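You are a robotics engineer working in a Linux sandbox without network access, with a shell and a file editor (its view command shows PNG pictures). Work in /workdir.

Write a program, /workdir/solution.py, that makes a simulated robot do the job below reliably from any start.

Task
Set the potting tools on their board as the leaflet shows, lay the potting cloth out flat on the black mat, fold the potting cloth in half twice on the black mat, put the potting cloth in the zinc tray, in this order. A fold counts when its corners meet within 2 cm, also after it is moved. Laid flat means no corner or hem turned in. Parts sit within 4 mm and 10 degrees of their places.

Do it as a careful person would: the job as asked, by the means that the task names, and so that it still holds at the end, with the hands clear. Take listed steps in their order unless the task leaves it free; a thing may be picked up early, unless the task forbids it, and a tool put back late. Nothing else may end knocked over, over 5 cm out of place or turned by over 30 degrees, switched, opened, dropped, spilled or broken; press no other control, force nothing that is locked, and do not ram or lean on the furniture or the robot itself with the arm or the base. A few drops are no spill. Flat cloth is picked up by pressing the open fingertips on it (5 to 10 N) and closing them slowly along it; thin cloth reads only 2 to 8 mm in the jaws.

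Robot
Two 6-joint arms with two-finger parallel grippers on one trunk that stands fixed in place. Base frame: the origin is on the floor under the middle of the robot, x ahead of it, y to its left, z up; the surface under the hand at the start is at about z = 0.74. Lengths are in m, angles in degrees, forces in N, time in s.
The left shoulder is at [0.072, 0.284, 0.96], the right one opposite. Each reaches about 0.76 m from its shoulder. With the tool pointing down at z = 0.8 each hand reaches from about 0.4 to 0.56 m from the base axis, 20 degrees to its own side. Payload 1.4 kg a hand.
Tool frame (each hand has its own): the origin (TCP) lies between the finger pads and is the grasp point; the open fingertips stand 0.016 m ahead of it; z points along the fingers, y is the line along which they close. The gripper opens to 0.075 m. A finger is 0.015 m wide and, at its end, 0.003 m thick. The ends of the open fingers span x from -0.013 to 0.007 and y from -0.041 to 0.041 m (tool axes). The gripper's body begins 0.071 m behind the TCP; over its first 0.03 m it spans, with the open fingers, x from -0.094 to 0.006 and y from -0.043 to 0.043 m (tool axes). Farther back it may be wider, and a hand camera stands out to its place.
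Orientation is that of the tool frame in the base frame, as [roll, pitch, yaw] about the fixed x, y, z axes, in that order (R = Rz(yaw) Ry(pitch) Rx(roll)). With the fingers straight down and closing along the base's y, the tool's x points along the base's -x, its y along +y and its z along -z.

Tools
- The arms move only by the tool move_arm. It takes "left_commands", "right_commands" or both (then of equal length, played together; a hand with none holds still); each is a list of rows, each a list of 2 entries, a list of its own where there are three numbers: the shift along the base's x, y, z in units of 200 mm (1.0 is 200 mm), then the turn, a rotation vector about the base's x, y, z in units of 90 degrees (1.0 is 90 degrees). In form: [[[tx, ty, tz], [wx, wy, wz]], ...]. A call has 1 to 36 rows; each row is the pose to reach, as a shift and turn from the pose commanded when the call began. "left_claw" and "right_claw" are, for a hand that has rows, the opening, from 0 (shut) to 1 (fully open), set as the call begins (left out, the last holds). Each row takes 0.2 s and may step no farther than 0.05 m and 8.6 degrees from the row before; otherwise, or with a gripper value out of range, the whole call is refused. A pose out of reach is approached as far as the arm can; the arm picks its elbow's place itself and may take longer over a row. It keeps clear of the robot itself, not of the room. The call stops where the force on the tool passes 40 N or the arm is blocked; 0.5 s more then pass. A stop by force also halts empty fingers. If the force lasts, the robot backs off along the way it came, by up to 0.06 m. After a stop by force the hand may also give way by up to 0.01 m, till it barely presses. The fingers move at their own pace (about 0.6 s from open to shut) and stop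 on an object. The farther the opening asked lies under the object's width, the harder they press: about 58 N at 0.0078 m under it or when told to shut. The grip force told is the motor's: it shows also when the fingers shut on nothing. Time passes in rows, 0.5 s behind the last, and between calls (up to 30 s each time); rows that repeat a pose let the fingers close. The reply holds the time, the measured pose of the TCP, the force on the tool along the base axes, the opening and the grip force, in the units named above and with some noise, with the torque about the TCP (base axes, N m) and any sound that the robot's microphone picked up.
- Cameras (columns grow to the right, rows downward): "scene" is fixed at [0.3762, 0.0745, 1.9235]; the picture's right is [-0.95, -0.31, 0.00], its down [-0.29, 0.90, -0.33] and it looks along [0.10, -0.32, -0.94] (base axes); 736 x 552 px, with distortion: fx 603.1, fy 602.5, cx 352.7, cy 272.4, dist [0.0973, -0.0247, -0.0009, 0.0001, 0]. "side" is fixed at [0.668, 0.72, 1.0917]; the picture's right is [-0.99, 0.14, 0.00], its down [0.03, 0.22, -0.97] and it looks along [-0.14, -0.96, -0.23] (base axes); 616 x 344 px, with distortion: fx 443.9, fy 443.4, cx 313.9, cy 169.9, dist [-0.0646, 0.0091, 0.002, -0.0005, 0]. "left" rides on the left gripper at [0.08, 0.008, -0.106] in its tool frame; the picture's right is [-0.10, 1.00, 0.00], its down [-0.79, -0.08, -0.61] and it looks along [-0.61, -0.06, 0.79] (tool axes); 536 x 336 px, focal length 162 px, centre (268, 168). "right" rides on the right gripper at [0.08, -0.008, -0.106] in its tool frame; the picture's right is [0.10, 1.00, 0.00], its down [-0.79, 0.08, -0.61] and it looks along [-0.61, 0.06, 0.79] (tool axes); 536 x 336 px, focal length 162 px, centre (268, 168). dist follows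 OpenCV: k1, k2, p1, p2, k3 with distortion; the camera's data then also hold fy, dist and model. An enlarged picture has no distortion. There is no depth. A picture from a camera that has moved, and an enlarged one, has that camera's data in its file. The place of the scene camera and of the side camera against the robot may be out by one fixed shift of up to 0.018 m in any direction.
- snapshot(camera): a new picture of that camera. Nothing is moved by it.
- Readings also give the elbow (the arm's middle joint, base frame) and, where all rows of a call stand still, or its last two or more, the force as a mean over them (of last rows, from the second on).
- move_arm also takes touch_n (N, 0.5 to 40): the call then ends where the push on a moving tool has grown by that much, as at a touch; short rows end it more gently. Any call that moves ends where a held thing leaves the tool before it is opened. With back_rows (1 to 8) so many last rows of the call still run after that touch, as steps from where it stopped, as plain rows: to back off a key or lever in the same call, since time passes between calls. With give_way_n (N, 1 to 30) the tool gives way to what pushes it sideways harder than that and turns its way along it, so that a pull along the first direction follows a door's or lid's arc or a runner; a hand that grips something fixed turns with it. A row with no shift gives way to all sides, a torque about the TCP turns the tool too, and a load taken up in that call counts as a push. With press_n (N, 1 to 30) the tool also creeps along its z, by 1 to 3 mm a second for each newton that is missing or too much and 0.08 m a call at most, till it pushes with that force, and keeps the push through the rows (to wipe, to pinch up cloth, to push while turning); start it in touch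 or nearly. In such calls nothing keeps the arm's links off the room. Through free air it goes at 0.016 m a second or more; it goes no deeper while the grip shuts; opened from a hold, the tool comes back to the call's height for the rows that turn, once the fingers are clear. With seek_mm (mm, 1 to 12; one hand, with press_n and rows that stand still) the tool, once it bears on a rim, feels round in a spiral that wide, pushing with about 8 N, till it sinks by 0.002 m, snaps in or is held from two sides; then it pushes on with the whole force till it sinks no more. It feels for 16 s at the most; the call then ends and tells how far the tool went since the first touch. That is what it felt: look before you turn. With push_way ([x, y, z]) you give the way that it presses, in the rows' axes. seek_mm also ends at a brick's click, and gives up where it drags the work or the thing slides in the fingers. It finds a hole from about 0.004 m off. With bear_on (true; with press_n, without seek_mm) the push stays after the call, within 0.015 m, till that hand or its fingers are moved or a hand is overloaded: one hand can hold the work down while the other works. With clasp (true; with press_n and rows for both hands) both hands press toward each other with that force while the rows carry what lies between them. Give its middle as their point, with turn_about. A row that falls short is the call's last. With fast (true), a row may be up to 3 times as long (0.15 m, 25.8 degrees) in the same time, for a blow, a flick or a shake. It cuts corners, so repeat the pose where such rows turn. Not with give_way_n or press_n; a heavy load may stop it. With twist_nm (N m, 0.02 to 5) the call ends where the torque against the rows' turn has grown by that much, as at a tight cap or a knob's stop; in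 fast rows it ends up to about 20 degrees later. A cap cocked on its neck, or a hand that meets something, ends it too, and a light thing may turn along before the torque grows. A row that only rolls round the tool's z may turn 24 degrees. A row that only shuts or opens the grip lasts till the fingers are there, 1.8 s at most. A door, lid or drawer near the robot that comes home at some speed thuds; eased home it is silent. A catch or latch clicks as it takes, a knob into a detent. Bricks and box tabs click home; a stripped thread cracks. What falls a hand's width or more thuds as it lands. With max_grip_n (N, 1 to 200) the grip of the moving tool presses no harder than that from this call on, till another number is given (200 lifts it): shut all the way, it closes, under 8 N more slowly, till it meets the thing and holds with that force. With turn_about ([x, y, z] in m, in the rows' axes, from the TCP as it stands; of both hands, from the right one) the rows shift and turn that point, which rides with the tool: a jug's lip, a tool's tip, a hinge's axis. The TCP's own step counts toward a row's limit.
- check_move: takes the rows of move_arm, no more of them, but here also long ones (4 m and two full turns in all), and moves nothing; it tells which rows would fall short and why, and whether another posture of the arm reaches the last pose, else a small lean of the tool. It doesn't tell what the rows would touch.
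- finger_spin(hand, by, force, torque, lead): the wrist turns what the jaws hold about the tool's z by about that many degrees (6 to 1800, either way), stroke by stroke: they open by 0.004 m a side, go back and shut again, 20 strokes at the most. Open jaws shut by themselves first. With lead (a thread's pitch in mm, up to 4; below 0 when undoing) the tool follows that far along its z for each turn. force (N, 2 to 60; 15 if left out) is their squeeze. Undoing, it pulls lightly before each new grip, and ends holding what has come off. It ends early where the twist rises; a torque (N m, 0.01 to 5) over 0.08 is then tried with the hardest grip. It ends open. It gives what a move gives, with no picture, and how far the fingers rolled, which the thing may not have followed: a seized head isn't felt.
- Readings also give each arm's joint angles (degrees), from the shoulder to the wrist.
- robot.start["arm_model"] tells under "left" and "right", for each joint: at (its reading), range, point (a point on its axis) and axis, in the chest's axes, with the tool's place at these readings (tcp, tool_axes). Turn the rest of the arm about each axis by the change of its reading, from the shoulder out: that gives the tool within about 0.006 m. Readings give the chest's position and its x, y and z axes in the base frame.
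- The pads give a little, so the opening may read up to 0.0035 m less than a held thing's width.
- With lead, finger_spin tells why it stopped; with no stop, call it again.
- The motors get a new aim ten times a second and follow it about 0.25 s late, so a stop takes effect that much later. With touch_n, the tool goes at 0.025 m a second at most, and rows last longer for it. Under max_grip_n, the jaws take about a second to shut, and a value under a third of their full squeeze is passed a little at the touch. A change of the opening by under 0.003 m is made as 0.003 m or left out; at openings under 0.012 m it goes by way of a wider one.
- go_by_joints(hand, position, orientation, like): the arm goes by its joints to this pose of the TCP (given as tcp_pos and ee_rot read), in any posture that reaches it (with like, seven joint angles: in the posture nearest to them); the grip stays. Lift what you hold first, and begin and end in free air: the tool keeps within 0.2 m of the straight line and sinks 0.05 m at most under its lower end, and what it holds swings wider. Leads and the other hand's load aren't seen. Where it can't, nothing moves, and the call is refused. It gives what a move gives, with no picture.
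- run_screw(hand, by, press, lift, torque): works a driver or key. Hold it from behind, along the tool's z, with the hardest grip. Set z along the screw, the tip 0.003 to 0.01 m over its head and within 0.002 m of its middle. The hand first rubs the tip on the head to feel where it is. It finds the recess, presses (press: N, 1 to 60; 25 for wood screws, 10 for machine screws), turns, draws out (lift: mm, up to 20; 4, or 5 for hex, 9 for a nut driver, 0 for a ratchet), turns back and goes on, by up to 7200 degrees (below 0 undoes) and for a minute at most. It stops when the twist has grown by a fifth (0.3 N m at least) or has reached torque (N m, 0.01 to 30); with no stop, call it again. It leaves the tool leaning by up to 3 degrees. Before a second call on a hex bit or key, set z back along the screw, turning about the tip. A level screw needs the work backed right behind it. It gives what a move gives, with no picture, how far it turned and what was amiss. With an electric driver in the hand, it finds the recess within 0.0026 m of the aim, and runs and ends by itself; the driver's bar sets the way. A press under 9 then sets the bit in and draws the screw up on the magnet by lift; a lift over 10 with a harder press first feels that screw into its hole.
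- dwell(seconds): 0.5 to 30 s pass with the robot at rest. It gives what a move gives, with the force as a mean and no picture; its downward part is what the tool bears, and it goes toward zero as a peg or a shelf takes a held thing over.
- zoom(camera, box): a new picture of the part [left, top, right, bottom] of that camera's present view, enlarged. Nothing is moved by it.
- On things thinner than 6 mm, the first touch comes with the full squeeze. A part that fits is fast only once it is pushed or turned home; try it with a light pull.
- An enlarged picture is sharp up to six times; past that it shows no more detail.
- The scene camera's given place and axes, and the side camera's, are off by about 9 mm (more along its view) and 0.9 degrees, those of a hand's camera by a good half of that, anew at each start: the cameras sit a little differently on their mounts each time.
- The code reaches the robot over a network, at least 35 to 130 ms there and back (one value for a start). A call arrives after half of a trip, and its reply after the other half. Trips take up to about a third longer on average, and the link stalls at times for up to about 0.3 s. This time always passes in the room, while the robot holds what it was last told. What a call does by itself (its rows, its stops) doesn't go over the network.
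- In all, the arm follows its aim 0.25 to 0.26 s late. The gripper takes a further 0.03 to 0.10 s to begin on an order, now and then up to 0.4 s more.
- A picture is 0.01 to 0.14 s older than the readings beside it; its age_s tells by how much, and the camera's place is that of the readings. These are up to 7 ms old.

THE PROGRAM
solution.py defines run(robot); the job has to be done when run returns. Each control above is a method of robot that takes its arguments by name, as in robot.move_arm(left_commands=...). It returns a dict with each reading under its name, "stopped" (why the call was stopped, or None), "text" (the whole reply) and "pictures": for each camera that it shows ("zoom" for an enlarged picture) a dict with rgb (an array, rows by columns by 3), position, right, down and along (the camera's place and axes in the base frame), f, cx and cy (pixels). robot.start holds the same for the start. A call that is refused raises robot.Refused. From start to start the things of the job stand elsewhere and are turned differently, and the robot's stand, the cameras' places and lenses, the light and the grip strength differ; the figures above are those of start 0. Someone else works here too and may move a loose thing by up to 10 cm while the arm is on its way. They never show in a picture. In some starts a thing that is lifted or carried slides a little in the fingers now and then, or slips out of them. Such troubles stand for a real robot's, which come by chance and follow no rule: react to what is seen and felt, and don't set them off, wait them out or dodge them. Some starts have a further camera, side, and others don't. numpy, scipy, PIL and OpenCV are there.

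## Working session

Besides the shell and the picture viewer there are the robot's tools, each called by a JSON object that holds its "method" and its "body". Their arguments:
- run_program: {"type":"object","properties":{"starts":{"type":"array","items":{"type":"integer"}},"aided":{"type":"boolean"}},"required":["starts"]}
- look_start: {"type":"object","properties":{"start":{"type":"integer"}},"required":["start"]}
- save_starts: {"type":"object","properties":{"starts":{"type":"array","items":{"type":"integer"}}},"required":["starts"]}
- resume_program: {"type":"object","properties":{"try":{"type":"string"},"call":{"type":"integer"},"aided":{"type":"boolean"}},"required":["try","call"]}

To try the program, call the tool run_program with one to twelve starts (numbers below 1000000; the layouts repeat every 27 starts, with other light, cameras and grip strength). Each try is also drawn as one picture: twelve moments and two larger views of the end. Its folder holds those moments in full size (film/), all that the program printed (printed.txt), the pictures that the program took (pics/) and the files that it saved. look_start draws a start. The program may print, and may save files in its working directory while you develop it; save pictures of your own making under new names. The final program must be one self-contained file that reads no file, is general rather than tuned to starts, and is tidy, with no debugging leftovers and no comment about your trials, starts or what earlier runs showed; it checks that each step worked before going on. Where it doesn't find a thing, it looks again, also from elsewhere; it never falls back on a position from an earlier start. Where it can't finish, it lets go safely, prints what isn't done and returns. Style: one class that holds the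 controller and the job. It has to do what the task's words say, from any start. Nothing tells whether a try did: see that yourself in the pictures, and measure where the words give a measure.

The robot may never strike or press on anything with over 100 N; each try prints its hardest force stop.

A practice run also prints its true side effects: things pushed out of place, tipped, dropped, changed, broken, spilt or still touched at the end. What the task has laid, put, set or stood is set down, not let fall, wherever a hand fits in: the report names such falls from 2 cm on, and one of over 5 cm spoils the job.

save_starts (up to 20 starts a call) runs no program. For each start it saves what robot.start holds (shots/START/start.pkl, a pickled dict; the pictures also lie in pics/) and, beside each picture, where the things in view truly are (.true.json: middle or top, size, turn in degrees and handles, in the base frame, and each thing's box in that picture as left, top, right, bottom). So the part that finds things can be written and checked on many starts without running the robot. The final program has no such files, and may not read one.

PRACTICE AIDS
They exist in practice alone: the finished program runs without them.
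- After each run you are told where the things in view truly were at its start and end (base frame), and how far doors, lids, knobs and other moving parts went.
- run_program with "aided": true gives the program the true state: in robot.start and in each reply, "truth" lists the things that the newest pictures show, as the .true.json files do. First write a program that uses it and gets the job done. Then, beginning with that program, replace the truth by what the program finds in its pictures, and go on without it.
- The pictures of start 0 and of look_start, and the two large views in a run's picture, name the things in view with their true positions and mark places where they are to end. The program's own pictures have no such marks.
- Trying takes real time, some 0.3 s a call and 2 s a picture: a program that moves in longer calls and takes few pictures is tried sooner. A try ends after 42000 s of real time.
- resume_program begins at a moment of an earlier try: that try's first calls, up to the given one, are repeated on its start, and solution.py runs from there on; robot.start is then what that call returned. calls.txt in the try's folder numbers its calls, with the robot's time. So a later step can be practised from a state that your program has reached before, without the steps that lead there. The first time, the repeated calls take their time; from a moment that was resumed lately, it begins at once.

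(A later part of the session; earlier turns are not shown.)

```bash
cd /workdir && cat src/k_items.py
```

```text
    # ------------------------------------------------------------ finding the potting tools

    def floor_under(self, points):
        inside = [distance_to(solid(T, (*half, 1.0)), points) < 0 for T, half in ((self.board, BOARD_HALF), (self.tray, TRAY_HALF))]
        return np.select(inside, [BOARD_Z, TRAY_Z], MAT_Z - 0.001)

    def hidden_by_items(self, cam, board):
        mask = cam.covered.astype(np.uint8)
        for item in KIT:
            for part in item.parts if item.name in self.poses else ():
                paint_hull(mask, cam, apply(board @ item.seat if item.name in self.seated else self.poses[item.name], part.points))
        return cv2.dilate(mask, np.ones((5, 5), np.uint8))

    def fit_board(self, cam, board, spread=(1e-5, 1e-5, 0.03, 0.01, 0.01, 1e-5), reaches=(6, 3, 2), about=np.eye(4)):
        """Fits the board's pose to a picture; the spread is of its turn and shift about a place on it."""
        hidden = self.hidden_by_items(cam, board)

        def moved(v):
            return nudged(board @ about, v) @ inverse(about)

        fit = fit_outlines(lambda v: [(cam, moved(v), lambda: board_edges(cam, moved(v)), hidden)], spread, reaches, tolerance=1.3)
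        fit.pose = moved(fit.v)
        return fit

    def track_furniture(self, cam, ours=False):
        """Follows the board and the tray in a scene picture; where someone else has put them is their place from then on."""
        before, fit = {"board": self.board, "tray": self.tray}, self.fit_board(cam, self.board)
        if ours or fit.share < 0.75:
            board = find_board(cam, [colour for colour in TAGS if any(name.startswith(colour) for name in self.seated)])[0]
            fit = fit if board is None else max(fit, self.fit_board(cam, board), key=lambda f: f.good * f.share)
        log('   board share %.2f' % fit.share, np.round((fit.pose - self.board)[:2, 3] * 1e3, 1))  # DEV
        self.board = fit.pose
        self.poses.update({item.name: self.board @ item.seat for item in KIT if item.name in self.seated})
        self.tray = find_tray(cam, self.tray)[0]
        if norm(self.tray - before["tray"]) > 0.003: log('   tray moved', np.round((self.tray - before["tray"])[:2, 3] * 1e3, 1))  # DEV
        for name, T in before.items():
            shift = (getattr(self, name) - T)[:3, 3]
            self.homes[name] = shifted(self.homes.get(name, T), shift * (norm(shift) > 0.035 and not ours))

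    def map_ground(self, cam):
        """Maps how far each place round the mat lies from anything but bare mat or table, and boxes the heaped cloth."""
        grid = box_grid(self.mat[:2, 3], (0.6, 0.6), 0.01, MAT_Z)
        pixels = project(cam, grid).reshape(121, 121, 2)
        on_mat = (distance_to(solid(self.mat, (*MAT_HALF + 0.01, 1.0)), grid) < 0).reshape(121, 121)
        bare = np.maximum(sample(likeness(cam, "mat"), pixels) * on_mat, sample(likeness(cam, "table"), pixels)) > 0.4
        bare = ndimage.binary_closing(bare) & ((self.floor_under(grid) < MAT_Z) & (apply(inverse(self.table_frame()), grid)[:, 0] < 0.27)).reshape(121, 121)
        self.ground = NS(origin=grid[0, :2], room=ndimage.distance_transform_edt(bare) * 0.01)
        view, self.heap = self.look_at_cloth(), []
        if view is not None:
            middle, size, angle = cv2.minAreaRect(view.outline.astype(np.float32))
            self.heap = [solid(flat_pose(*middle, MAT_Z, math.radians(angle)), (*np.maximum(np.array(size) / 2 - inset, 0), height), 0.04)
                         for inset, height in ((0.04, 0.04), (0.07, 0.075))]

    def search_area(self, middle, camera):
        """An enlarged picture round a place, without the look-alikes on leaflet and tags, and the places in it."""
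        places = box_grid(middle, (0.2, 0.2), 0.004)
        places[:, 2] = self.floor_under(places)
        cam = self.zoom_on(camera, box_corners([*middle, TABLE_Z + 0.06], [0.21, 0.21, 0.06]))
        mask, leaflet = cam.covered.astype(np.uint8), self.furniture()["leaflet"][0]
        paint_hull(mask, cam, apply(leaflet.T, box_corners([0, 0, 0], leaflet.half * [0.3, 0.9, 0.8])))
        for y in TAGS.values():
            paint_hull(mask, cam, apply(self.board, box_corners([TAG_X, y, 0], [*TAG_HALF + 0.002, 0])))
        rim = np.min([distance_to(s, places) for s in self.furniture()["tray"]], 0)
        return cover(cam, mask), places[(np.abs(apply(inverse(self.table_frame()), places)[:, 0] - 0.1) < 0.35) & (rim > 0.013)]

    def locate(self, item, areas, camera="scene"):
        """Seeks an item where it last was, else all over the table; areas holds the pictures taken so far."""
        def area(middle):
            key = tuple(middle[:2].round(3))
            areas[key] = areas.get(key) or self.search_area(middle[:2], camera)
            return areas[key]

        seen = item.name in self.poses and stands(self.poses[item.name])
        known = self.poses.pop(item.name, pose(self.poses.get("squeeze bottle", self.tray)[:3, :3], self.tray[:3, 3]))
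        first = {TRAY_Z: self.tray, BOARD_Z: self.board}.get(float(self.floor_under(known[:3, 3])), known)[:3, 3]
        best = seek_item(area(first)[0], item, box_grid(known[:2, 3], (0.008, 0.008), 0.004, known[2, 3] - item.rest), known) if seen else None
        if best and (best.quality < .6 or norm((best.pose - known)[:3, 3]) > .004): log('   stay', item.name, '%.2f' % best.quality, np.round((best.pose - known)[:3, 3] * 1e3), round(math.degrees(wrap(heading(best.pose[:, 0]) - heading(known[:, 0])))), dev_miss(self, item, best.pose))  # DEV
        if best is None or best.quality < (0.3 if item.name in self.seated else 1.0 if item.name in self.handled else 0.47):
            tiles = apply(self.table_frame(), box_grid((0.1, 0), (0.15, 0.72), 0.33))
            pixels, size = self.pixels_of(camera, tiles)
            tiles = tiles[(np.abs(pixels / size - 0.5) < 0.65).all(1)]
            taken = [s for name, parts in self.item_solids().items() for s in parts if name in areas["found"] | self.seated]
            taken += [solid(P, (0, 0, 1), 0.02) for name, P in self.decoys if name == item.name]
            for middle in [first, *sorted(tiles, key=lambda p: norm(p - known[:3, 3]))]:
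                cam, places = area(middle)
                places = places[np.min([distance_to(s, places) for s in taken] + [np.ones(len(places))], 0) > 0.006]
                best = better(best, seek_item(cam, item, places, known))
                if item.upright and item.name in self.handled:
                    best = better(best, seek_item(cam, item, places, known, toppled=True))
                log('   seek', item.name, best and '%.2f %s' % (best.quality, stands(best.pose)), dev_miss(self, item, best and best.pose)); dev_area(self, cam, item, places, best)  # DEV
                if best and best.quality > 0.56:
                    break
            if best is None or best.quality < 0.42:
                self.decoys = [d for d in self.decoys if d[0] != item.name]
                return
        self.poses[item.name] = best.pose
        areas["found"].add(item.name)

    def look_around(self, item):
        """Seeks an item that the scene camera does not show with the cameras of the hands."""
        for hand in self.lookouts():
            self.locate(item, {"found": set(self.poses)}, hand)
            if item.name in self.poses:
                break
        self.park()

    def review(self, items=KIT):
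        """Looks over the whole table: board, tray, free ground, and which items are in their seats."""
        self.park()
        cam = self.picture("scene")
        self.track_furniture(cam)
        areas = {"found": set()}
        for item in sorted(items, key=lambda item: {"grey": 0, "pale": 2}.get(item.parts[0].colour, 1)):
            self.locate(item, areas)
            shift, twist = pose_change(self.board @ item.seat, self.poses.get(item.name, self.tray))
            if norm(shift) < (0.007 if item.name in self.seated else 0.003) and norm(twist) < 0.14 and item.name not in self.rolls:
                self.seated.add(item.name)
                self.poses[item.name] = self.board @ item.seat
            else:
                self.seated.discard(item.name)
        self.map_ground(cam)

    def look_at_item(self, hand, item, P):
        """An item's pose as a hand's camera sees it near where it is expected, or None; and the picture."""
        for reach in (0.005, 0.014):
            cam = self.zoom_on(hand, apply(P, item.bulk)[:, None] + box_corners([0, 0, 0], 3 * reach + 0.003))
            fit = spot_item(cam, item, P, [0.004, 0.004, 0.002 if item.upright and stands(P) else 9 * reach, reach, reach, 0.002])
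            log('   look', hand, '%.2f %.2f' % (fit.quality, fit.share), np.round((fit.pose - P)[:3, 3] * 1e3, 1), dev_miss(self, item, fit.pose)); dev_pic(self, 'look', cam, item, fit.pose)  # DEV
            if fit.quality > (0.45 if item.parts[0].colour == "pale" else 0.34):
                return nudged(P, fit.v * [0, 0, 1, 1, 1, 1]), cam
        return None, cam

    def check_roll(self, hand, item, P, cam):
        """Notes by how many eighths the tool in a picture lies rolled over; in doubt the hand looks from both sides as well."""
        if item.upright or not item.blade.parts or item.name not in self.handled:
            return self.rolls.pop(item.name, None)
        scores, here = roll_scores(cam, item, P), self.where(hand)
        if self.rolls.pop(item.name, None) is not None or scores[1:7].max() > 0.97 * scores[0]:
            views = np.array([P @ rolled(angle) @ inverse(P) @ here for angle in (0.55, -0.55)])
            for T in views[self.pose_quality(hand, views, item.opening)[1] > 0.01]:
                self.follow({hand: [T]}, 0.03, still=3)
                seen, cam = self.look_at_item(hand, item, P)
                scores += 0.0 if seen is None else roll_scores(cam, item, seen)
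                self.follow({hand: [here]}, 0.03, still=0)
            if scores.max() > 1.18 * scores[0]:
                self.rolls[item.name] = item.eighths[scores.argmax()]
            log('   roll', self.rolls.get(item.name), np.round(scores * 100), dev_miss(self, item, P))  # DEV
        return None

    def look_in_hand(self, hand, item, grasp):
        """The tool's pose in the frame of the item that it holds, which may have slid in the fingers."""
        T = self.where(hand)
        P, closing = T @ inverse(grasp), unit(T[:3, 1] * [1, 1, 0])
        cam = develop(self.zoom_on(hand, apply(P, item.bulk)[:, None] + box_corners([0, 0, 0], 0.014)), self.gains[hand])
        axes = np.array([np.cross(closing, UP), closing, UP]).T
        fit = spot_item(cam, squashed(item, grasp[:3, 1], self.gap(hand)), P, [0.005, 0.07, 0.008, 0.003, 0.0007, 0.005], axes)
        log('   in hand %.2f %.2f' % (fit.quality, fit.share), np.round(pose_change(P, fit.pose) @ axes * [[1e3], [57.3]], 1).tolist(), dev_miss(self, item, fit.pose)); dev_pic(self, 'held', cam, item, fit.pose)  # DEV
        self.poses[item.name] = fit.pose if fit.quality > 0.36 else P
        return inverse(self.poses[item.name]) @ T

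    def look_at_seat(self, hand, item):
        """The pose of an item's seat as a hand's camera sees it, or None if the board is not where it was."""
        cam = self.picture(hand)
        fit = self.fit_board(cam, self.board, [0.008, 0.008, 0.015, 0.005, 0.005, 0.003], (10, 6, 3, 2), item.seat)
        log('   seat %.2f %d' % (fit.share, fit.good), np.round(fit.v * np.repeat([57.3, 1e3], 3), 1), 'sd', np.round(np.sqrt(np.diag(fit.covariance))[3:] * 1e3, 1)); dev_pic(self, 'board', cam, item, fit.pose)  # DEV
        return fit.pose @ item.seat if fit.share > 0.45 else None

    def sits_well(self, hand, item):
        """Whether a hand's camera shows an item in its seat."""
        seat = self.look_at_seat(hand, item)
        if seat is None:
            return False
        cam = self.zoom_on(hand, apply(seat, item.bulk)[:, None] + box_corners([0, 0, 0], 0.015))
        fit = spot_item(cam, item, seat, [0.02, 0.02, 0.002 if item.upright else 0.03, 0.004, 0.004, 0.0015])
        miss = pose_change(seat, fit.pose)
        log('   sits %.2f %.2f' % (fit.quality, fit.share), np.round(miss @ seat[:3, :3] * [[1e3], [57.3]], 1).tolist(), dev_seat(self, item)); dev_pic(self, 'sits', cam, item, fit.pose)  # DEV
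        if item.upright and fit.quality > 0.36:
            self.handled.discard(item.name)
        if fit.quality < 0.36 or norm(miss[0, :2]) > 0.0038 or miss[0, 2] > 0.004 or norm(miss[1]) > 0.12:
            return False
        self.check_roll(hand, item, fit.pose, cam)
        return item.name not in self.rolls

    # ------------------------------------------------------------ planning a tool's way

    def eased(self, hand, T, most=0.42):
        """Tool poses that lean outward, about the TCP, as little as brings them well within reach."""
        out = T[:, :3, 3] - SHOULDER[hand]
        axes = np.cross(out, UP) / np.linalg.norm(out[:, :2], axis=1, keepdims=True)
        options = np.tile(T, (5, 1, 1, 1))
        for option, lean in zip(options, np.linspace(0, most, 5)):
            option[:, :3, :3] = Rotation.from_rotvec(lean * axes).as_matrix() @ T[:, :3, :3]
        ease = np.minimum(self.angles_for(hand, options)[1], 0.2) - 0.02 * np.arange(5)[:, None]
        return options[ease.argmax(0), np.arange(len(T))]

    def hover_over(self, hand, T):
        """Where a hand waits before it goes down to tool poses."""
        return self.eased(hand, (pose(p=0.05 * UP) @ T @ STAND_OFF).reshape(-1, 4, 4)).reshape(T.shape)

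    def access_cost(self, hand, item, places, grasps):
        """What it costs a hand to come to an item and to leave it, for item poses that stand on one level."""
        T, floor = places @ grasps, self.floor_under(places[0, :3, 3])
        lifted = self.eased(hand, pose(p=0.04 * UP) @ T, item.sway)
        stations = np.concatenate([T, T @ blend(np.eye(4), STAND_OFF, 0.5), T @ STAND_OFF, self.hover_over(hand, T), lifted])
        slack, room = self.pose_quality(hand, stations, item.opening, (item.name, "table", OTHER[hand], "board" * int(floor == BOARD_Z)))
        body = hand_balls(item.opening)
        body = body[body[:, 2] < -0.025]
        slack, room = slack.reshape(5, -1).min(0), room.reshape(5, -1).min(0)
        room = np.minimum(room, (placed(T, body[:, :3])[..., 2] - body[:, 3]).min(1) - floor - 0.004)
        reach = np.linalg.norm(T[:, :2, 3] - SHOULDER[hand][:2], axis=1)
        return ((1.5 if item.upright else 5) * (1 + T[:, 2, 2]) + 4 * np.maximum(reach - 0.5, 0) + 5 * np.maximum(0.25 - slack, 0)
                + 100 * np.maximum(0.02 - room, 0) + 50 * ((slack < 0.03) | (room < 0.001)))

    def best_tilts(self, hand, item, P, grasps, dislike=12):
        """For each grasp, the cost of access to an item's pose, and that pose rolled as suits the hand best."""
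        cost = self.access_cost(hand, item, np.repeat(P @ item.tilts, len(grasps), 0), np.tile(grasps, (len(item.tilts), 1, 1)))
        cost = cost.reshape(-1, len(grasps)) + dislike * item.tilts[:, 2, 1, None] ** 2
< truncated lines 219-223 >
...y([A, B])[:, :2, 3] - SHOULDER[hand][:2]
        bearing, radius = np.arctan2(out[:, 1], out[:, 0]), np.linalg.norm(out, axis=1)
        spin = np.diff(bearing + wrap(np.array([heading((P @ grasp)[:, 1]) for P in (A, B)]) - math.pi / 2 - bearing))[0]
        s = np.pad(np.linspace(0, 1, 2 + int(max(norm(out[1] - out[0]) / 0.035, abs(spin) / 0.2))), 3, "edge")
        turns = np.array([pose(turn(spin * x * UP)) @ blend(A, pose(turn(-spin * UP)) @ B, x) for x in s])

        def tools(steps, detours):
            P, at = turns[steps], np.interp(s[steps], (0, 1), bearing)
            xy = SHOULDER[hand][:2] + ((np.interp(s[steps], (0, 1), radius) + detours[:, 0]) * [np.cos(at), np.sin(at)]).T
            P[:, :3, 3] = lift_to(xy, LIFT_Z + item.rest + detours[:, 1])
            return self.eased(hand, P @ grasp, item.sway), np.linalg.norm(xy[:, None] - SHOULDER[hand][:2] - out, axis=2).min(1)

        for detours in (DETOURS[:1], DETOURS):
            T, from_end = tools(np.repeat(np.arange(len(s)), len(detours)), np.tile(detours, (len(s), 1)))
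            slack, room = self.pose_quality(hand, T, item.width, (item.name, OTHER[hand]), balls_at(apply(inverse(grasp), item.bulk), 0.002))
            wanted = np.minimum(0.004 + 0.3 * from_end, 0.018)
            costs = (np.maximum(0.15 - slack, 0) + 60 * np.maximum(wanted - room, 0) + 50 * (room < 0.4 * wanted)).reshape(len(s), -1)
            if costs.sum() < 0.1:
                break
        route, cost = cheapest_route(costs + detours[:, 1], detours)
        chosen = ndimage.gaussian_filter1d(detours[route], 0.6, axis=0)
        chosen[[0, -1]] = 0
        moves = np.r_[True, (np.abs(np.diff(np.column_stack([s, chosen]), axis=0)) > 1e-3).any(1)]
        return list(tools(np.nonzero(moves)[0], chosen[moves])[0]), cost

    def relay_places(self, item):
        """Poses in which an item can be set down on free ground, and their costs."""
        spots = lift_to(self.ground.origin + 0.01 * np.argwhere(self.ground.room[::3, ::3] > 0.035) * 3, MAT_Z + item.rest)
        spots = spots[np.max([np.linalg.norm(spots - SHOULDER[h], axis=1) for h in HANDS], 0) < 0.72]
        S = level_poses(spots, np.radians(np.arange(0, 360, 20)))
        room = map_value(self.ground, self.ground.room, placed(S, item.bulk[::3])).min(1, initial=1)
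        return S[room > 0.015], 25 * np.maximum(0.06 - room[room > 0.015], 0)

    def easiest_grasps(self, hand, S, grasps, ends, costs):
        """For each of the poses, which grasp looks easiest between there and its end pose, and a rough cost of that."""
        best = np.argsort(costs)[:14]
        T = S[:, None] @ grasps[best]
        q, slack = self.angles_for(hand, T)
        slack = np.minimum(slack, self.angles_for(hand, pose(p=0.08 * UP) @ T)[1])
        swing = np.abs(q - self.angles_for(hand, ends[best] @ grasps[best])[0]) @ [0.5, 0.3, 0.3, 0.1, 0.3, 0.15]
        cost = costs[best] + swing + 5 * np.maximum(0.25 - slack, 0) + 50 * (slack < 0.03)
        return best[cost.argmin(1)], cost.min(1)

    def plan_move(self, item, holder=None, grasp=None, relay_cost=2.0, turning=False):
        """The best next move of an item: into its seat, or to a place from where it can be brought there; or None.

        An item that has toppled or rolled over is set down so turned that it comes to rest nearer to the right way up;
        where no hand can raise it as it lies, it is first only turned."""
        P, seat, roll = self.poses[item.name], self.board @ item.seat, np.sign(self.rolls.get(item.name, 0))
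        righting = shifted(rolled(-0.66 * roll), 0.002 * UP) if roll else None if stands(P) else NEARLY_RAISED
        righting = pose(TOPPLED, (item.width / 2 - item.rest) * UP) if turning else righting
        grasps = grasp[None] if holder else item.grasps if stands(P) else item.turning if turning else item.raising
        takes = {h: self.best_tilts(h, item, P, grasps) for h in HANDS} if holder is None else {holder: (np.zeros(1), P[None])}
        gives = {h: self.best_tilts(h, item, seat, item.grasps, 90) for h in HANDS}
        moves = []

        def least():
            return min([m.cost for m in moves] + [50])

        def consider(hand, k, target, cost, final):
            if cost < least():
                way, more = self.plan_lift(hand, item, takes[hand][1][k], target, grasps[k])
                moves.append(NS(hand=hand, grasp=grasps[k], start=takes[hand][1][k], target=target, way=way, final=final, cost=cost + more))

        for hand, (cost, _) in takes.items() if righting is None else ():
            more, ends = gives[hand] if holder is None else self.best_tilts(hand, item, seat, grasps, 90)
            for k in np.argsort(cost + more)[:8]:
                consider(hand, k, ends[k], (cost + more)[k], True)
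        S, ground = self.relay_places(item)
        tipped, ground = S if righting is None else S @ righting, ground + 6 * turning * np.abs(S[:, 0, 0] + 0.7)
        for first, second in [(a, b) for a in takes for b in HANDS if len(S) and takes[a][0].min() + gives[b][0].min() + relay_cost < least()]:
            i, a = self.easiest_grasps(first, tipped, grasps, *takes[first][::-1])
            k, b = self.easiest_grasps(second, S, item.grasps, *gives[second][::-1])
            order = np.argsort(a + b + ground)
            order = order[np.sort(np.unique(S[order, :2, 3].round(3), axis=0, return_index=True)[1])][:60]
            cost = (relay_cost + ground[order] + takes[first][0][i[order]] + gives[second][0][k[order]]
                    + self.access_cost(first, item, tipped[order], grasps[i[order]]) + self.access_cost(second, item, S[order], item.grasps[k[order]]))
            for c, n in sorted(zip(cost, order))[:6]:
                if c < least():
                    consider(first, i[n], tipped[n], c + self.plan_lift(second, item, S[n], gives[second][1][k[n]], item.grasps[k[n]])[1], False)
        if least() >= 50 and not (stands(P) or turning):
            return self.plan_move(item, holder, grasp, relay_cost, True)
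        return min((m for m in moves if m.cost < 50), key=lambda m: m.cost, default=None)

    # ------------------------------------------------------------ moving a tool

    def holds(self, hand, item):
        return abs(self.gap(hand) - item.width + 0.003) < 0.008

    def lose_item(self, hand, item, T):
        """Opens the hand and draws it back from a tool pose; how the item lies is no longer known."""
        P = self.poses[item.name]
        self.poses[item.name] = flat_pose(*P[:2, 3], float(self.floor_under(P[:3, 3])) + item.rest, heading(P[:, 0]))
        if not item.upright:
            self.rolls[item.name] = 0
        self.work_jaws([hand], item.opening)
        self.follow({hand: [T @ STAND_OFF, self.hover_over(hand, T)]}, 0.03, still=0)

    def feel_floor(self, hand, item, T):
        """Touches the ground beside a flat item; gives the tool pose put right in height, or None if a finger stands on something."""
        P = self.poses[item.name]
        clear = item.rest - GRIP_DEPTH if self.floor_under(P[:3, 3]) < P[2, 3] - 0.006 else 0.0005
        for depth in (clear + 0.007, clear + 0.014):
            self.follow({hand: [shifted(T, -depth * UP)]}, 0.006, free=False)
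            sunk = T[2, 3] - self.where(hand)[2, 3]
            if sunk < depth - 0.003:
                break
        log('   floor %.1f of %.1f' % (sunk * 1e3, depth * 1e3), self.reading[hand + '_ft_force'])  # DEV
        return shifted(T, (clear - sunk) * UP) if sunk > clear - 0.008 else None

    def pick_item(self, item, move):
        """Looks at an item from close by and grips it; gives the tool's pose in the item's frame, or None."""
        hand, tilt = move.hand, inverse(self.poses[item.name]) @ move.start
        T = move.start @ move.grasp
        self.travel(hand, self.hover_over(hand, T), item.opening, still=0)
        for _ in range(3):
            self.follow({hand: [T @ STAND_OFF]}, 0.03, still=3)
            P, cam = self.look_at_item(hand, item, self.poses[item.name])
            if P is None or self.access_cost(hand, item, (P @ tilt)[None], move.grasp[None])[0] > 50:
                self.follow({hand: [self.hover_over(hand, T)]}, 0.03, still=0)
                if P is None:
                    self.decoys.append((item.name, self.poses.pop(item.name)))
                else:
                    self.poses[item.name] = P
                return None
            change, self.poses[item.name] = pose_change(self.poses[item.name], P), P
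            T = P @ tilt @ move.grasp
            if norm(change[0]) < 0.012 and norm(change[1]) < 0.1:
                break
        self.check_roll(hand, item, P, cam)
        self.handled.add(item.name)
        near = T @ pose(p=-(0.035 if item.upright else 0.02) * UP)
        stopped = self.follow({hand: [near]}, 0.02)
        self.settle(hand, near, 0.0015, 2)
        goal = None if stopped else T if item.upright else self.feel_floor(hand, item, T)
        if goal is not None and not self.follow({hand: [goal]}, 0.01):
            self.settle(hand, goal, 0.002 if item.upright else 0.0012, 2)
            reached = self.where(hand)
            self.work_jaws([hand], 0, 2, max_grip_n=item.force)
            log('   grip', hand, self.gap(hand), np.round(pose_change(goal, reached) @ T[:3, :3] * [[1e3], [57.3]], 1).tolist())  # DEV
            if self.holds(hand, item):
                return move.grasp @ pose(p=(inverse(goal) @ reached)[:3, 3] * [1, 0, 1])
        self.lose_item(hand, item, T)
        return None

    def lower_item(self, hand, item, T):
        """Lowers the held item until it rests; tells whether it came down as far as this tool pose."""
        above = shifted(T, (0.018 if item.upright else 0.012) * UP)
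        self.follow({hand: [above]}, 0.015)
        if self.holds(hand, item):
            self.settle(hand, above, 0.0012, 5)
        if self.holds(hand, item):
            self.follow({hand: [shifted(T, -0.005 * UP)]}, 0.007, free=False, still=2)
        log('   down', np.round(pose_change(T, self.where(hand)) * [[1e3], [57.3]], 1).tolist(), self.reading[hand + '_ft_force'])  # DEV
        left = self.where(hand)[:3, 3] - T[:3, 3]
        if item.upright:
            return left[2] + 0.5 * max(norm(left[:2]) - 0.002, 0) < 0.0055
        return left[2] < 0.007 and norm(left[:2]) < (0.004 if left[2] < 0.0025 else 0.0025)

    def deliver(self, item, move, grasp):
        """Carries the held item where the move takes it and sets it down; gives the move made, or None if the item is lost on the way."""
        hand, ways = move.hand, [(move.way[:1], 0.015, 1), (move.way[1:], 0.04, 4)]
        for attempt in range(9):
            for way, step, still in ways:
                if self.holds(hand, item):
                    self.follow({hand: way}, step, still=still)
            if not self.holds(hand, item):
                break
            grasp, target = self.look_in_hand(hand, item, grasp), move.target
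            seat = self.look_at_seat(hand, item) if move.final else self.board @ item.seat
            if seat is not None or attempt == 8:
                target = target if seat is None else seat @ inverse(self.board @ item.seat) @ target
                if (self.lower_item(hand, item, target @ grasp) or not move.final or attempt == 8) and self.holds(hand, item):
                    self.release(hand, item, target, target @ grasp, move.final)
                    return move
            ways = [([shifted(target @ grasp, 0.025 * UP)], 0.015, 3)]
            if seat is None or attempt % 3 == 2:
                self.poses[item.name] = self.where(hand) @ inverse(grasp)
                self.track_furniture(self.picture("scene"))
                move = self.plan_move(item, hand, grasp) or NS(**{**vars(move), "way": move.way[-1:]})
                ways.append((move.way, 0.03, 4))
        log('   LOST', self.gap(hand))  # DEV
        self.poses[item.name] = self.where(hand) @ inverse(grasp)
        self.lose_item(hand, item, self.where(hand))
        return None

    def release(self, hand, item, target, T, final):
        """Lets the item slide home between the loosened fingers, then opens them and draws them back."""
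        if self.rolls.get(item.name):
            T = shifted(T, 0.009 * UP - 0.008 * np.sign(T[2, 1]) * unit(T[:3, 1] * [1, 1, 0]))
            self.follow({hand: [T]}, 0.005, claws={hand: 0.045}, free=False)
        else:
            for gap in (item.width + 0.001, item.opening)[item.upright:]:
                self.work_jaws([hand], gap)
        self.poses[item.name] = flat_pose(*target[:3, 3], heading(target[:, 0])) if stands(target) else target
        self.follow({hand: [T @ pose(p=-0.02 * UP)]}, 0.01, still=0)
        self.follow({hand: [T @ STAND_OFF]}, 0.025, still=3 * final)
        if final and self.sits_well(hand, item):
            self.seated.add(item.name)
        elif item.name in self.rolls and not final:
            self.rolls[item.name] = 0
        self.follow({hand: [self.hover_over(hand, T)]}, 0.03, still=0)

    def bring_item(self, item):
        """Brings an item into its seat, by way of places on the table where no one grasp serves from end to end."""
        for relays in range(6):
            move = self.plan_move(item, relay_cost=2.0 + 2 * relays) if item.name in self.poses else None
            log('MOVE', item.name, move and dev_move(move), 't %.0f' % self.reading['clock'])  # DEV
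            if move is None:
                break
            self.park([OTHER[move.hand]])
            roll, grasp = self.rolls.get(item.name), self.pick_item(item, move)
            if grasp is not None and (roll or item.name in self.rolls):
                self.poses[item.name] = self.where(move.hand) @ inverse(grasp)
                move = self.plan_move(item, move.hand, grasp) or move
            move = None if grasp is None else self.deliver(item, move, grasp)
            if move is None or move.final or not stands(move.start):
                break
        log('=====', item.name, item.name in self.seated, dev_seat(self, item))  # DEV

    def set_tools(self):
        """Seats the items in the order of the leaflet's steps; tells whether the last look finds all of them at their seats."""
        tries = {item.name: 0 for item in KIT}
        while True:
            self.review([item for item in KIT if tries[item.name] < 7])
            waiting = [item for item in KIT if item.name not in self.seated and tries[item.name] < 7]
            if not waiting:
                return all(item.name in self.poses and norm((self.poses[item.name] - self.board @ item.seat)[:3, 3]) < 0.007 for item in KIT)
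            item = min(waiting, key=lambda item: (item.step + 2 * max(tries[item.name] - 4, 0), tries[item.name]))
            tries[item.name] += 1
            if item.name not in self.poses and tries[item.name] % 3 == 0:
                self.look_around(item)
            self.bring_item(item)
```

```bash
cd /workdir; ls -d runs/08* runs/079*; cat exp/p3.py; cat src/m_room.py
```

```text
runs/079_start17
runs/080_start17
runs/081_start17
runs/082_start17
runs/083_start17
runs/085_start60
runs/085_start63
runs/085_start66
runs/085_start79
def run(robot):
    j=PottingJob(Counted(robot));j.keep=0;j.robot._cap[0]=1000
    guarded(body,j);times(j)
def body(j):
    j.take_bearings();j.clear_board();j.clear_tray();checkpoint(j,'begin');times(j)
    closed=j.fold_once()
    if closed is None: return
    j.robot._cap[0]=j.reading['clock']+450
    creases=j.fold_again(closed)
    if creases is not None: log('STOWED',j.stow_cloth(creases))

    # ------------------------------------------------------------ making room on the mat

    def intrusion(self, T, half):
        """How far the board or the tray, at this pose, reaches onto the mat from its side."""
        P = apply(inverse(self.table_frame()) @ T, box_outline((0, 0), half, 0.005)[0])
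        return MAT_HALF[1] - (np.sign(P[:, 1].mean()) * P[np.abs(P[:, 0]) < MAT_HALF[0] - 0.01, 1]).min(initial=1)

    def off_table(self, T, half):
        """How far the board or the tray, at this pose, is from standing safely on the table, in sight and clear of the leaflet."""
        x, y, _ = apply(inverse(self.table_frame()), T[:3, 3])
        outline, scene = apply(T, box_outline((0, 0), half, 0.02)[0]), moved_camera(self.scene, self.scene_pose)
        leaflet = distance_to(self.furniture()["leaflet"][0], outline).min()
        return max(0.0, -0.15 - x, abs(y) - 0.6, 0.01 - leaflet) + 0.1 * max(0.85 - in_view(scene, project(scene, outline)).mean(), 0)

    def haul(self, hand, start, by):
        """Moves the tool on against a load, with the motors leading by as much as the joints trail; tells whether it got there."""
        lead, count = np.zeros(6), math.ceil(norm(by) / 0.012)
        for s in np.minimum(np.arange(1, count + 4) / count, 1):
            goal = shifted(start, s * np.asarray(by))
            q = self.angles_for(hand, goal)[0]
            stopped, miss = self.play({hand: [q + lead]}), norm(pose_change(self.where(hand), goal)[0])
            if stopped or miss > 0.04 or (s == 1 and miss < 0.003):
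                break
            lead += 0.7 * (q - self.motor_angles(hand) - self.errors[hand][6:12] * self.sense[hand])
        log('   haul', hand, np.round(np.asarray(by) * 1e3), 'miss %.1f' % (miss * 1e3), np.degrees(lead).round(1), self.reading[hand + '_ft_force'])  # DEV
        return miss < 0.006

    def plan_shove(self, by, aside=0.0):
        """How shut fingers push the board by a shift, along a line through its middle or a little aside of that."""
        way, best = unit(by), NS(cost=math.inf, by=by)
        local = way @ self.board[:3, :2]
        k = np.argmax(np.abs(local) / BOARD_HALF)
        normal, depth = self.board[:3, k] * np.sign(local[k]), BOARD_HALF[k] / abs(local[k])
        if abs(local[k]) < 0.88 or abs(aside - depth * local[1 - k]) > BOARD_HALF[1 - k] - 0.025:
            return best
        point, balls = lift_to(self.board[:3, 3] - depth * way + aside * self.board[:3, 1 - k], MAT_Z + 0.006), hand_balls(0.0)
        for hand in HANDS:
            T = tip_poses(turn(heading(point - SHOULDER[hand]) * UP) @ STANCES, point)
            T = T[T[:, 2, 2] < -0.55]
            centres = placed(T, balls[:, :3]) - point
            ahead = np.where(centres[..., 2] + point[2] < BOARD_Z + 0.4 * balls[:, 3], centres @ normal + balls[:, 3], -1)
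            contact = centres[np.arange(len(T)), ahead.argmax(1)] + balls[ahead.argmax(1), 3:] * normal
            T[:, :2, 3] -= (contact + SHOVE_RUN * way)[:, :2]
            slack, room = self.pose_quality(hand, np.concatenate([T, pose(p=0.06 * UP) @ T, pose(p=SHOVE_RUN * way) @ T]), 0.0,
                                            ("table", "board", "heap", OTHER[hand]))
            slack = np.minimum(slack.reshape(3, -1).min(0), self.angles_for(hand, pose(p=by + 0.02 * way) @ T)[1])
            room = room.reshape(3, -1).min(0)
            cost = (1 + T[:, 2, 2] + 40 * ahead.max(1) + 4 * np.maximum(0.25 - slack, 0) + 60 * np.maximum(0.03 - room, 0)
                    + 3 * (1 - abs(local[k])) + 60 * abs(aside) + 50 * ((slack < 0.04) | (room < 0.012)))
            if cost.min() < best.cost:
                best = NS(cost=float(cost.min()), hand=hand, pose=T[cost.argmin()], by=by, act=self.shove)
        return best

    def shove(self, plan):
        hand = plan.hand
        self.travel(hand, shifted(plan.pose, 0.07 * UP), 0.0, still=3)
        fit = self.fit_board(self.picture("scene"), self.board)
        log('   shove', hand, np.round(plan.by * 1e3), 'cost %.1f' % plan.cost, 'lean %.0f' % np.degrees(np.arccos(-plan.pose[2, 2])), 'share %.2f' % fit.share, fit.good)  # DEV
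        if fit.share > 0.5 and not self.follow({hand: [plan.pose]}, 0.015):
            self.haul(hand, plan.pose, plan.by + SHOVE_RUN * unit(plan.by))
            self.regain_aim(hand)
        back = shifted(self.where(hand), -0.012 * unit(plan.by))
        self.follow({hand: [back, shifted(back, 0.07 * UP)]}, 0.02, still=0)
        self.park()
        self.track_furniture(self.picture("scene"), ours=True)

    def tug(self, hand, T, by, width, lift):
        """Grips a rim or a rib of about this width at a tool pose, lifts it a little and draws it by a shift."""
        if not self.follow({hand: [T]}, 0.012, free=bool(lift)):
            self.settle(hand, T, 0.002, 2)
            self.work_jaws([hand], 0, 2, max_grip_n=45)
            log('   rim', self.gap(hand), np.round((self.where(hand) - T)[:3, 3] * 1e3, 1))  # DEV
            if 0.25 * width < self.gap(hand) < width + 0.004:
                start = self.where(hand)
                if lift:
                    self.haul(hand, start, lift * UP)
                self.haul(hand, shifted(start, lift * UP), by)
                self.follow({hand: [shifted(self.where(hand), -lift * UP)]}, 0.005, free=False)
        self.work_jaws([hand], RIM_GAP)
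        self.follow({hand: self.eased(hand, np.array([shifted(self.where(hand), z * UP) for z in (0.025, 0.07)]))}, 0.025, still=0)

    def plan_pull(self, by):
        """How a hand takes the empty board by the rib between its first two slots and draws it, slots first, by a shift."""
        T = tip_poses(np.array([hand_axes(heading(self.board[:, 0]), lean) for lean in np.radians(np.arange(20, 47, 2))]), apply(self.board, RIB))
        plans = []
        for hand in HANDS:
            slack, room = np.reshape(self.pose_quality(hand, np.concatenate([T, pose(p=by) @ T]), RIM_GAP, ("board", OTHER[hand])), (2, 2, -1)).min(1)
            cost = 1 + T[:, 2, 2] + 4 * np.maximum(0.3 - slack, 0) + 50 * ((slack < 0.04) | (room < 0.008))
            plans.append(NS(cost=float(cost.min()), hand=hand, pose=T[cost.argmin()], by=by, act=self.pull))
        return min(plans, key=lambda plan: plan.cost)

    def pull(self, plan):
        hand, neighbour = plan.hand, KIT[4]
        self.travel(hand, self.hover_over(hand, plan.pose), RIM_GAP, still=0)
        self.follow({hand: [plan.pose @ STAND_OFF]}, 0.03, still=3)
        seat = self.look_at_seat(hand, neighbour)
        log('   pull', hand, np.round(plan.by * 1e3), 'cost %.1f' % plan.cost, 'lean %.0f' % np.degrees(np.arccos(-plan.pose[2, 2])))  # DEV
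        if seat is not None:
            self.tug(hand, seat @ inverse(self.board @ neighbour.seat) @ plan.pose, plan.by, RIB_WIDTH, 0.0)
        self.park()
        self.track_furniture(self.picture("scene"), ours=True)

    def plan_board_return(self):
        """The easiest push that brings the board back to about where it stood."""
        back = self.strayed("board")
        ends = [0.028 * np.r_[direction(heading(back) + a), 0] for a in np.radians(np.arange(105, 256, 25))]
        for asides in ((0.0,), (0.0, 0.025, -0.025)):
            plan = min((self.plan_shove(back + end, aside) for end in ends for aside in asides), key=lambda p: p.cost + 5 * norm(p.by))
            if plan.cost < 2:
                break
        return plan

    def plan_board_aside(self):
        """The best move of the empty board off the mat and within reach: a short one, or one that can be undone when it is full."""
        board, poses, options = self.board, self.poses, []

        def out_of_reach(T):
            seats = np.array([(T @ item.seat)[:3, 3] for item in KIT])
            reach = np.linalg.norm((seats - SHOULDER["left"])[:, :2], axis=1) - [0.62 if item.upright else 0.65 for item in KIT]
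            return max(*reach, 0.08 - distance_to(solid(pose(p=PLATFORM[0]), PLATFORM[1] + UP), seats).min(), 0)

        def unfit(T):
            return 30 * max(self.intrusion(T, BOARD_HALF) - 0.015, 0) + 100 * self.off_table(T, BOARD_HALF) + 60 * out_of_reach(T)

        ways = [(heading(self.table_frame()[:, 1]) + a, self.plan_shove) for a in np.radians(np.arange(-60, 61, 7.5))]
        if out_of_reach(board) > 0.045:
            ways += [(heading(-board[:, 0]) + a, self.plan_pull) for a in (-0.2, 0.0, 0.2)]
        for (way, planner), length in itertools.product(ways, np.arange(0.018, 0.16, 0.0075)):
            by = length * np.r_[direction(way), 0]
            far = norm((shifted(board, by) - self.homes["board"])[:2, 3]) > STRAY
            if not far or self.intrusion(shifted(board, by), BOARD_HALF) > 0.008 or planner == self.plan_pull:
                options.append((unfit(shifted(board, by)) + 4 * length + 0.3 * far, far, by, planner))
        for _, far, by, planner in sorted((o for o in options if o[0] < unfit(board) - 0.2), key=lambda o: o[0]):
            plan = planner(by)
            if plan.cost < 50 and far:
                self.board = shifted(board, by + 0.01 * unit(by))
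                self.poses = {item.name: self.board @ item.seat for item in KIT}
                plan.cost += 50 * (self.plan_board_return().cost > (49 if planner == self.plan_pull else 1.9))
                self.board, self.poses = board, poses
            if plan.cost < 50:
                return plan
        return None

    def clear_board(self):
        for _ in range(3):
            plan = self.plan_board_aside()
            if plan is None:
                break
            plan.act(plan)

    def drag_tray(self, by):
        """Takes the tray by the rim that faces the mat, lifts that over the mat's edge and draws the tray by a shift."""
        options = []
        for hand, (k, sign), aside in itertools.product(HANDS, itertools.product((0, 1), (1, -1)), (0, 0.03, -0.03, 0.07, -0.07)):
            normal = sign * self.tray[:3, k]
            if normal @ self.table_frame()[:3, 1] > 0.45:
                point = self.tray[:3, 3] + normal * (TRAY_HALF[k] - 0.002) + aside * self.tray[:3, 1 - k]
                T, cost = self.pinch_options(hand, point, heading(normal), RIM_GAP, 0.0, [pose(p=by)], TRAY_Z + 0.003)
                options.append((cost.min() + 12 * abs(aside) + 6 * (1 - abs(normal @ unit(by))), hand, T[cost.argmin()]))
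        cost, hand, T = min(options, key=lambda o: o[0])
        log('   drag tray', hand, np.round(by * 1e3), 'cost %.1f' % cost)  # DEV
        if cost < 50:
            self.travel(hand, shifted(T, 0.06 * UP), RIM_GAP, still=3)
            if norm((find_tray(self.picture("scene"), self.tray)[0] - self.tray)[:2, 3]) < 0.02:
                self.tug(hand, T, by, 0.004, 0.008)
        self.park()
        self.track_furniture(self.picture("scene"), ours=True)

    def clear_tray(self):
        """Draws the empty tray away until the cloth has room between it and the board."""
        F = self.table_frame()
        for _ in range(3):
            wanted = min(-0.015, 0.02 - self.intrusion(self.board, BOARD_HALF) - 0.03)
            if self.intrusion(self.tray, TRAY_HALF) < wanted + 0.025:
                break
            shifts = [length * sign * self.tray[:3, k] for k, sign in itertools.product((0, 1), (1, -1)) for length in np.arange(0.02, 0.2, 0.01)
                      if sign * self.tray[:3, k] @ F[:3, 1] < -0.45]
            self.drag_tray(min(shifts, key=lambda by: 5 * max(self.intrusion(shifted(self.tray, by), TRAY_HALF) - wanted, 0)
                               + norm(by) + 20 * self.off_table(shifted(self.tray, by), TRAY_HALF)))

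    def strayed(self, name):
        return (self.homes[name] - getattr(self, name))[:3, 3] * [1, 1, 0]

    def return_furniture(self):
        """Puts tray and board back where they stood; tells whether both are there."""
        for _ in range(4):
            if norm(self.strayed("tray")) > STRAY - 0.012:
                self.drag_tray(self.strayed("tray"))
        for _ in range(5):
            plan = norm(self.strayed("board")) > STRAY + 0.004 and self.plan_board_return()
            if plan and plan.cost < 50:
                self.shove(plan)
        return max(norm(self.strayed(name)) for name in self.homes) < 0.05
```

```bash
cd /workdir && cat > /tmp/e1.py <<'EOF'
exec(open('ed.py').read())
sub('src/p_cloth.py','''gap, play=0.2, moves=(), height=MAT_Z):''','''gap, play=0.2, moves=(), height=MAT_Z, tilt=(0, 0, 0)):''')
sub('src/p_cloth.py','''T = tip_poses(np.array([R for _, R in options]), lift_to(point, height))''','''T = tip_poses(turn(tilt) @ np.array([R for _, R in options]), lift_to(point, height))''')
sub('src/d_space.py','''def least_distance(solids''','''def lowest(T, gap, behind):
    """How low a gripper comes at these tool poses, but for the ends of its fingers up to this far behind the TCP."""
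    body = hand_balls(gap)
    body = body[body[:, 2] < -behind]
    return (placed(T, body[:, :3])[..., 2] - body[:, 3]).min(1)


def least_distance(solids''')
sub('src/h_plan.py','''        last, body = self.angles_for(hand, start)[0][None], hand_balls(0.01)
        body, turns = body[body[:, 2] < -0.005], NEAR_TURNS if hinge is None else hinge_turns(hinge)
''','''        last, turns = self.angles_for(hand, start)[0][None], NEAR_TURNS if hinge is None else hinge_turns(hinge)
''')
sub('src/h_plan.py','''(placed(T, body[:, :3])[..., 2] - body[:, 3]).min(1) - MAT_Z + 0.018)''','''lowest(T, 0.01, 0.005) - MAT_Z + 0.018)''')
sub('src/k_items.py','''        body = hand_balls(item.opening)
        body = body[body[:, 2] < -0.025]
''','')
sub('src/k_items.py','''(placed(T, body[:, :3])[..., 2] - body[:, 3]).min(1) - floor - 0.004)''','''lowest(T, item.opening, 0.025) - floor - 0.004)''')
between('src/q_fold.py','    def plan_tow(','    def settle_in_tray','''    def plan_tow(self, point, inward, by):
        """How one hand, tilted toward the folded cloth, takes its crease at a point and tows it, low, over the rim into the tray.

        Where the tray is far off, the hand turns on the way and keeps to the tray's near side."""
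        best = NS(cost=math.inf)
        for swing, tilt, hand in itertools.product((0.0, 0.3, -0.3, 0.6, -0.6), (0.7, 0.45, 0.15), HANDS):
            end = point + by - 0.05 * abs(swing) * unit(point + by - SHOULDER[hand][:2])
            route = [*lift_to([point + 0.04 * unit(by), end - 0.03 * unit(by)], MAT_Z + TOW_HEIGHT), lift_to(end, TRAY_Z + 0.009)]
            poses, costs = self.pinch_options(hand, point, heading(inward), TOW_GAP, 0.0, [pose(p=0.03 * UP - 0.03 * tilt * inward)],
                                              MAT_Z + 0.005 + 0.01 * tilt, tilt * np.cross(inward, UP))
            costs += 6 * abs(swing) + 7 * (0.7 - tilt) + 50 * (lowest(poses, TOW_GAP, 0.025) < MAT_Z + 0.006)
            for half in np.split(np.arange(len(poses)), 2):
                k = half[costs[half].argmin()]
                if costs[k] < min(best.cost, 50):
                    axes = [turn(s * swing * UP) @ poses[k, :3, :3] for s in (0, 1, 1)]
                    plans, cost = self.plan_routes({hand: poses[k]}, {hand: route}, {hand: axes}, creased=True)
                    if cost < 50 and costs[k] + 0.2 * cost < best.cost:
                        best = NS(cost=costs[k] + 0.2 * cost, hand=hand, pose=poses[k], plans=plans, run=0.025 * tilt)
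        return best

    def scoop(self, hand, T, inward, run):
        """Slides the parted fingers this far inward round a crease and shuts them, lower and deeper where they miss a layer."""
        for depth in (0.0, 0.005):
            goal = shifted(T, depth * (inward - 0.4 * UP))
            before = shifted(goal, -run * inward)
            self.work_jaws([hand], TOW_GAP)
            for station, step in ((shifted(before, 0.025 * UP), 0.02), (before, 0.012), (goal, 0.008)):
                self.follow({hand: [station]}, step)
                self.settle(hand, station, 0.002, 2)
            self.work_jaws([hand], 0, 2, max_grip_n=25)
            log('   tow grip', self.gap(hand), np.round((self.tip(hand) - apply(goal, FINGERTIP)) * 1e3, 1)); dev_scoop(self, hand)  # DEV
            if self.gap(hand) > 0.004:
                break

    def tow(self, view, packet, aside, wary):
        """Takes the folded cloth this far from its closed corner and tows it into the tray; tells whether it was held."""
        k = int((packet.corners[1] - packet.corners[0]) @ packet.creases[0] > 0)
        apex, along, back = packet.corners[k], packet.corners[1 - k] - packet.corners[k], packet.corners[3 - k] - packet.corners[k]
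        point = apex + unit(back) * np.clip(norm(back) - HALF_SIDE + RIDGE - 0.008, 0.004, 0.012) + aside * unit(along)
        by, inward = self.tray[:2, 3] - packet.middle, lift_to(unit(across(along) * (across(along) @ back)), 0.0)
        plan = self.plan_tow(point, inward, by + 0.015 * unit(by))
        log('   tow', plan.cost, plan.cost < 50 and (plan.hand, plan.run), 'size', packet.sides)  # DEV
        if plan.cost >= 50:
            self.draw_cloth(apex + 0.07 * unit(packet.middle - apex), 0.09 * unit(unit(by) * (norm(by) > 0.4) + 0.5 * unit(-apex)), gap=RIDGE_GAP)
            return False
        hand = plan.hand
        self.travel(hand, shifted(plan.pose, 0.05 * UP), RIDGE_GAP, still=2)
        shift = self.cloth_shift(hand, view, point)
        if shift is None and wary:
            return False
        self.scoop(hand, plan.pose if shift is None else shifted(plan.pose, lift_to(shift / 2, 0.0)), inward, plan.run)
        if not self.holds_cloth(hand):
            self.let_go([hand], RIDGE_GAP)
            return False
        self.follow(plan.plans, 0.025, free=False)
        dev_laid(self)  # DEV
        self.release_crease([hand])
        return True

''')
sub('src/e_cloth_vision.py','TOW_HEIGHT, PINCH_FORCE, WIDE_GAP, LEAFLET_FOOT = 0.035, 7','TOW_HEIGHT, TOW_GAP, PINCH_FORCE, WIDE_GAP, LEAFLET_FOOT = 0.035, 0.03, 7')
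sub('src/e_cloth_vision.py','FLAT_FLAW, HEAP_SHARE = 0.007, 0.22','FLAT_FLAW = 0.007')
sub('t107.py',"pl=j.plan_tow(p,heading(across(along)),by+.015*to);o.append('%.1f%s'%(pl.cost,pl.hand[0]) if pl.cost<50 else 'inf')","t0=time.time();pl=j.plan_tow(p,lift_to(back,0.),by+.015*to);o.append('%.1f%s tilt %.2f>%.2f %.0fs'%(pl.cost,pl.hand[0],pl.run/.025,math.atan2(pl.plans[pl.hand][-1][:2,2]@back,-pl.plans[pl.hand][-1][2,2]),time.time()-t0) if pl.cost<50 else 'inf')")
sub('t107.py','apex+.024*back','apex+.01*back')
EOF
cat ed.py; python /tmp/e1.py; grep -n "def settle_in_tray" src/q_fold.py; cat >> exp/plib.py <<'EOF'
def dev_scoop(j,h):
    c=j.zoom_on(h,j.tip(h)+np.array([[x,y,z] for x in(-.05,.05) for y in(-.05,.05) for z in(-.01,.02)]));Image.fromarray(c.rgb).save('scoop_%d.png'%j.robot.n);log('    ',pairs(j))
EOF
time (python t107.py 0 1 2 3 4 5 & python t107.py 6 8 9 12 25 26; wait)
```

```text
def sub(f,a,b,n=1):
    s=open('/workdir/'+f).read();assert s.count(a)>=1 and (n==0 or s.count(a)==n),(f,s.count(a),a[:60]);open('/workdir/'+f,'w').write(s.replace(a,b))
def between(f,a,b,new):
    s=open('/workdir/'+f).read();i=s.index(a);k=len(s) if b is None else s.index(b,i);open('/workdir/'+f,'w').write(s[:i]+new+s[k:])
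311:    def settle_in_tray(self):
0 tray [ 0.21 -0.74] dist 0.46 end 0.57 ['2.4r tilt 0.70>0.44 0s', '2.3r tilt 0.70>-0.22 0s', '3.3r tilt 0.45>0.18 0s', '2.9r tilt 0.45>-0.20 0s']
1 tray [ 0.52 -0.32] dist 0.43 end 0.51 ['1.6r tilt 0.70>0.57 0s', '2.1r tilt 0.70>0.15 0s', '2.6r tilt 0.70>0.44 0s', '2.4r tilt 0.70>0.15 0s']
6 tray [ 0.61 -0.02] dist 0.40 end 0.66 ['1.8r tilt 0.70>0.57 0s', '7.6l tilt 0.15>-0.93 1s', '1.7r tilt 0.70>0.57 0s', '7.3l tilt 0.15>-0.90 0s']
2 tray [ 0.49 -0.31] dist 0.47 end 0.49 ['1.5r tilt 0.70>0.44 0s', '1.9r tilt 0.70>0.18 0s', '1.8r tilt 0.70>0.44 0s', '1.8r tilt 0.70>0.18 0s']
3 tray [ 0.54 -0.28] dist 0.46 end 0.55 ['1.7r tilt 0.70>0.57 0s', '2.2r tilt 0.70>0.02 0s', '1.6r tilt 0.70>0.59 0s', '2.4r tilt 0.70>0.04 0s']
8 tray [ 0.63 -0.12] dist 0.44 end 0.66 ['3.3r tilt 0.70>0.47 1s', '5.4r tilt 0.15>-0.49 1s', '1.7r tilt 0.70>0.57 0s', '5.9r tilt 0.15>-0.51 0s']
4 tray [ 0.55 -0.33] dist 0.43 end 0.53 ['1.6r tilt 0.70>0.44 0s', '2.7r tilt 0.70>0.05 0s', '1.6r tilt 0.70>0.57 0s', '3.3r tilt 0.45>0.03 0s']
9 tray [ 0.48 -0.31] dist 0.46 end 0.45 ['1.7r tilt 0.70>0.31 0s', '2.3r tilt 0.70>0.28 0s', '1.6r tilt 0.70>0.46 0s', '1.8r tilt 0.70>0.38 0s']
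5 tray [ 0.43 -0.41] dist 0.47 end 0.46 ['1.6r tilt 0.70>0.44 0s', '1.8r tilt 0.70>0.18 0s', '1.7r tilt 0.70>0.44 0s', '1.7r tilt 0.70>0.18 0s']
12 tray [ 0.41 -0.35] dist 0.45 end 0.40 ['1.7r tilt 0.70>0.57 0s', '1.6r tilt 0.70>0.44 0s', '2.0r tilt 0.70>0.44 0s', '1.5r tilt 0.70>0.44 0s']
25 tray [ 0.57 -0.19] dist 0.48 end 0.57 ['1.7r tilt 0.70>0.57 0s', '5.4r tilt 0.15>-0.24 1s', '1.7r tilt 0.70>0.57 0s', '3.5r tilt 0.45>-0.08 0s']
26 tray [ 0.47 -0.43] dist 0.43 end 0.49 ['1.6r tilt 0.70>0.57 0s', '1.8r tilt 0.70>0.12 0s', '1.8r tilt 0.70>0.44 0s', '1.8r tilt 0.70>0.12 0s']
real	0m8.641s
user	0m14.297s
sys	0m0.229s
```

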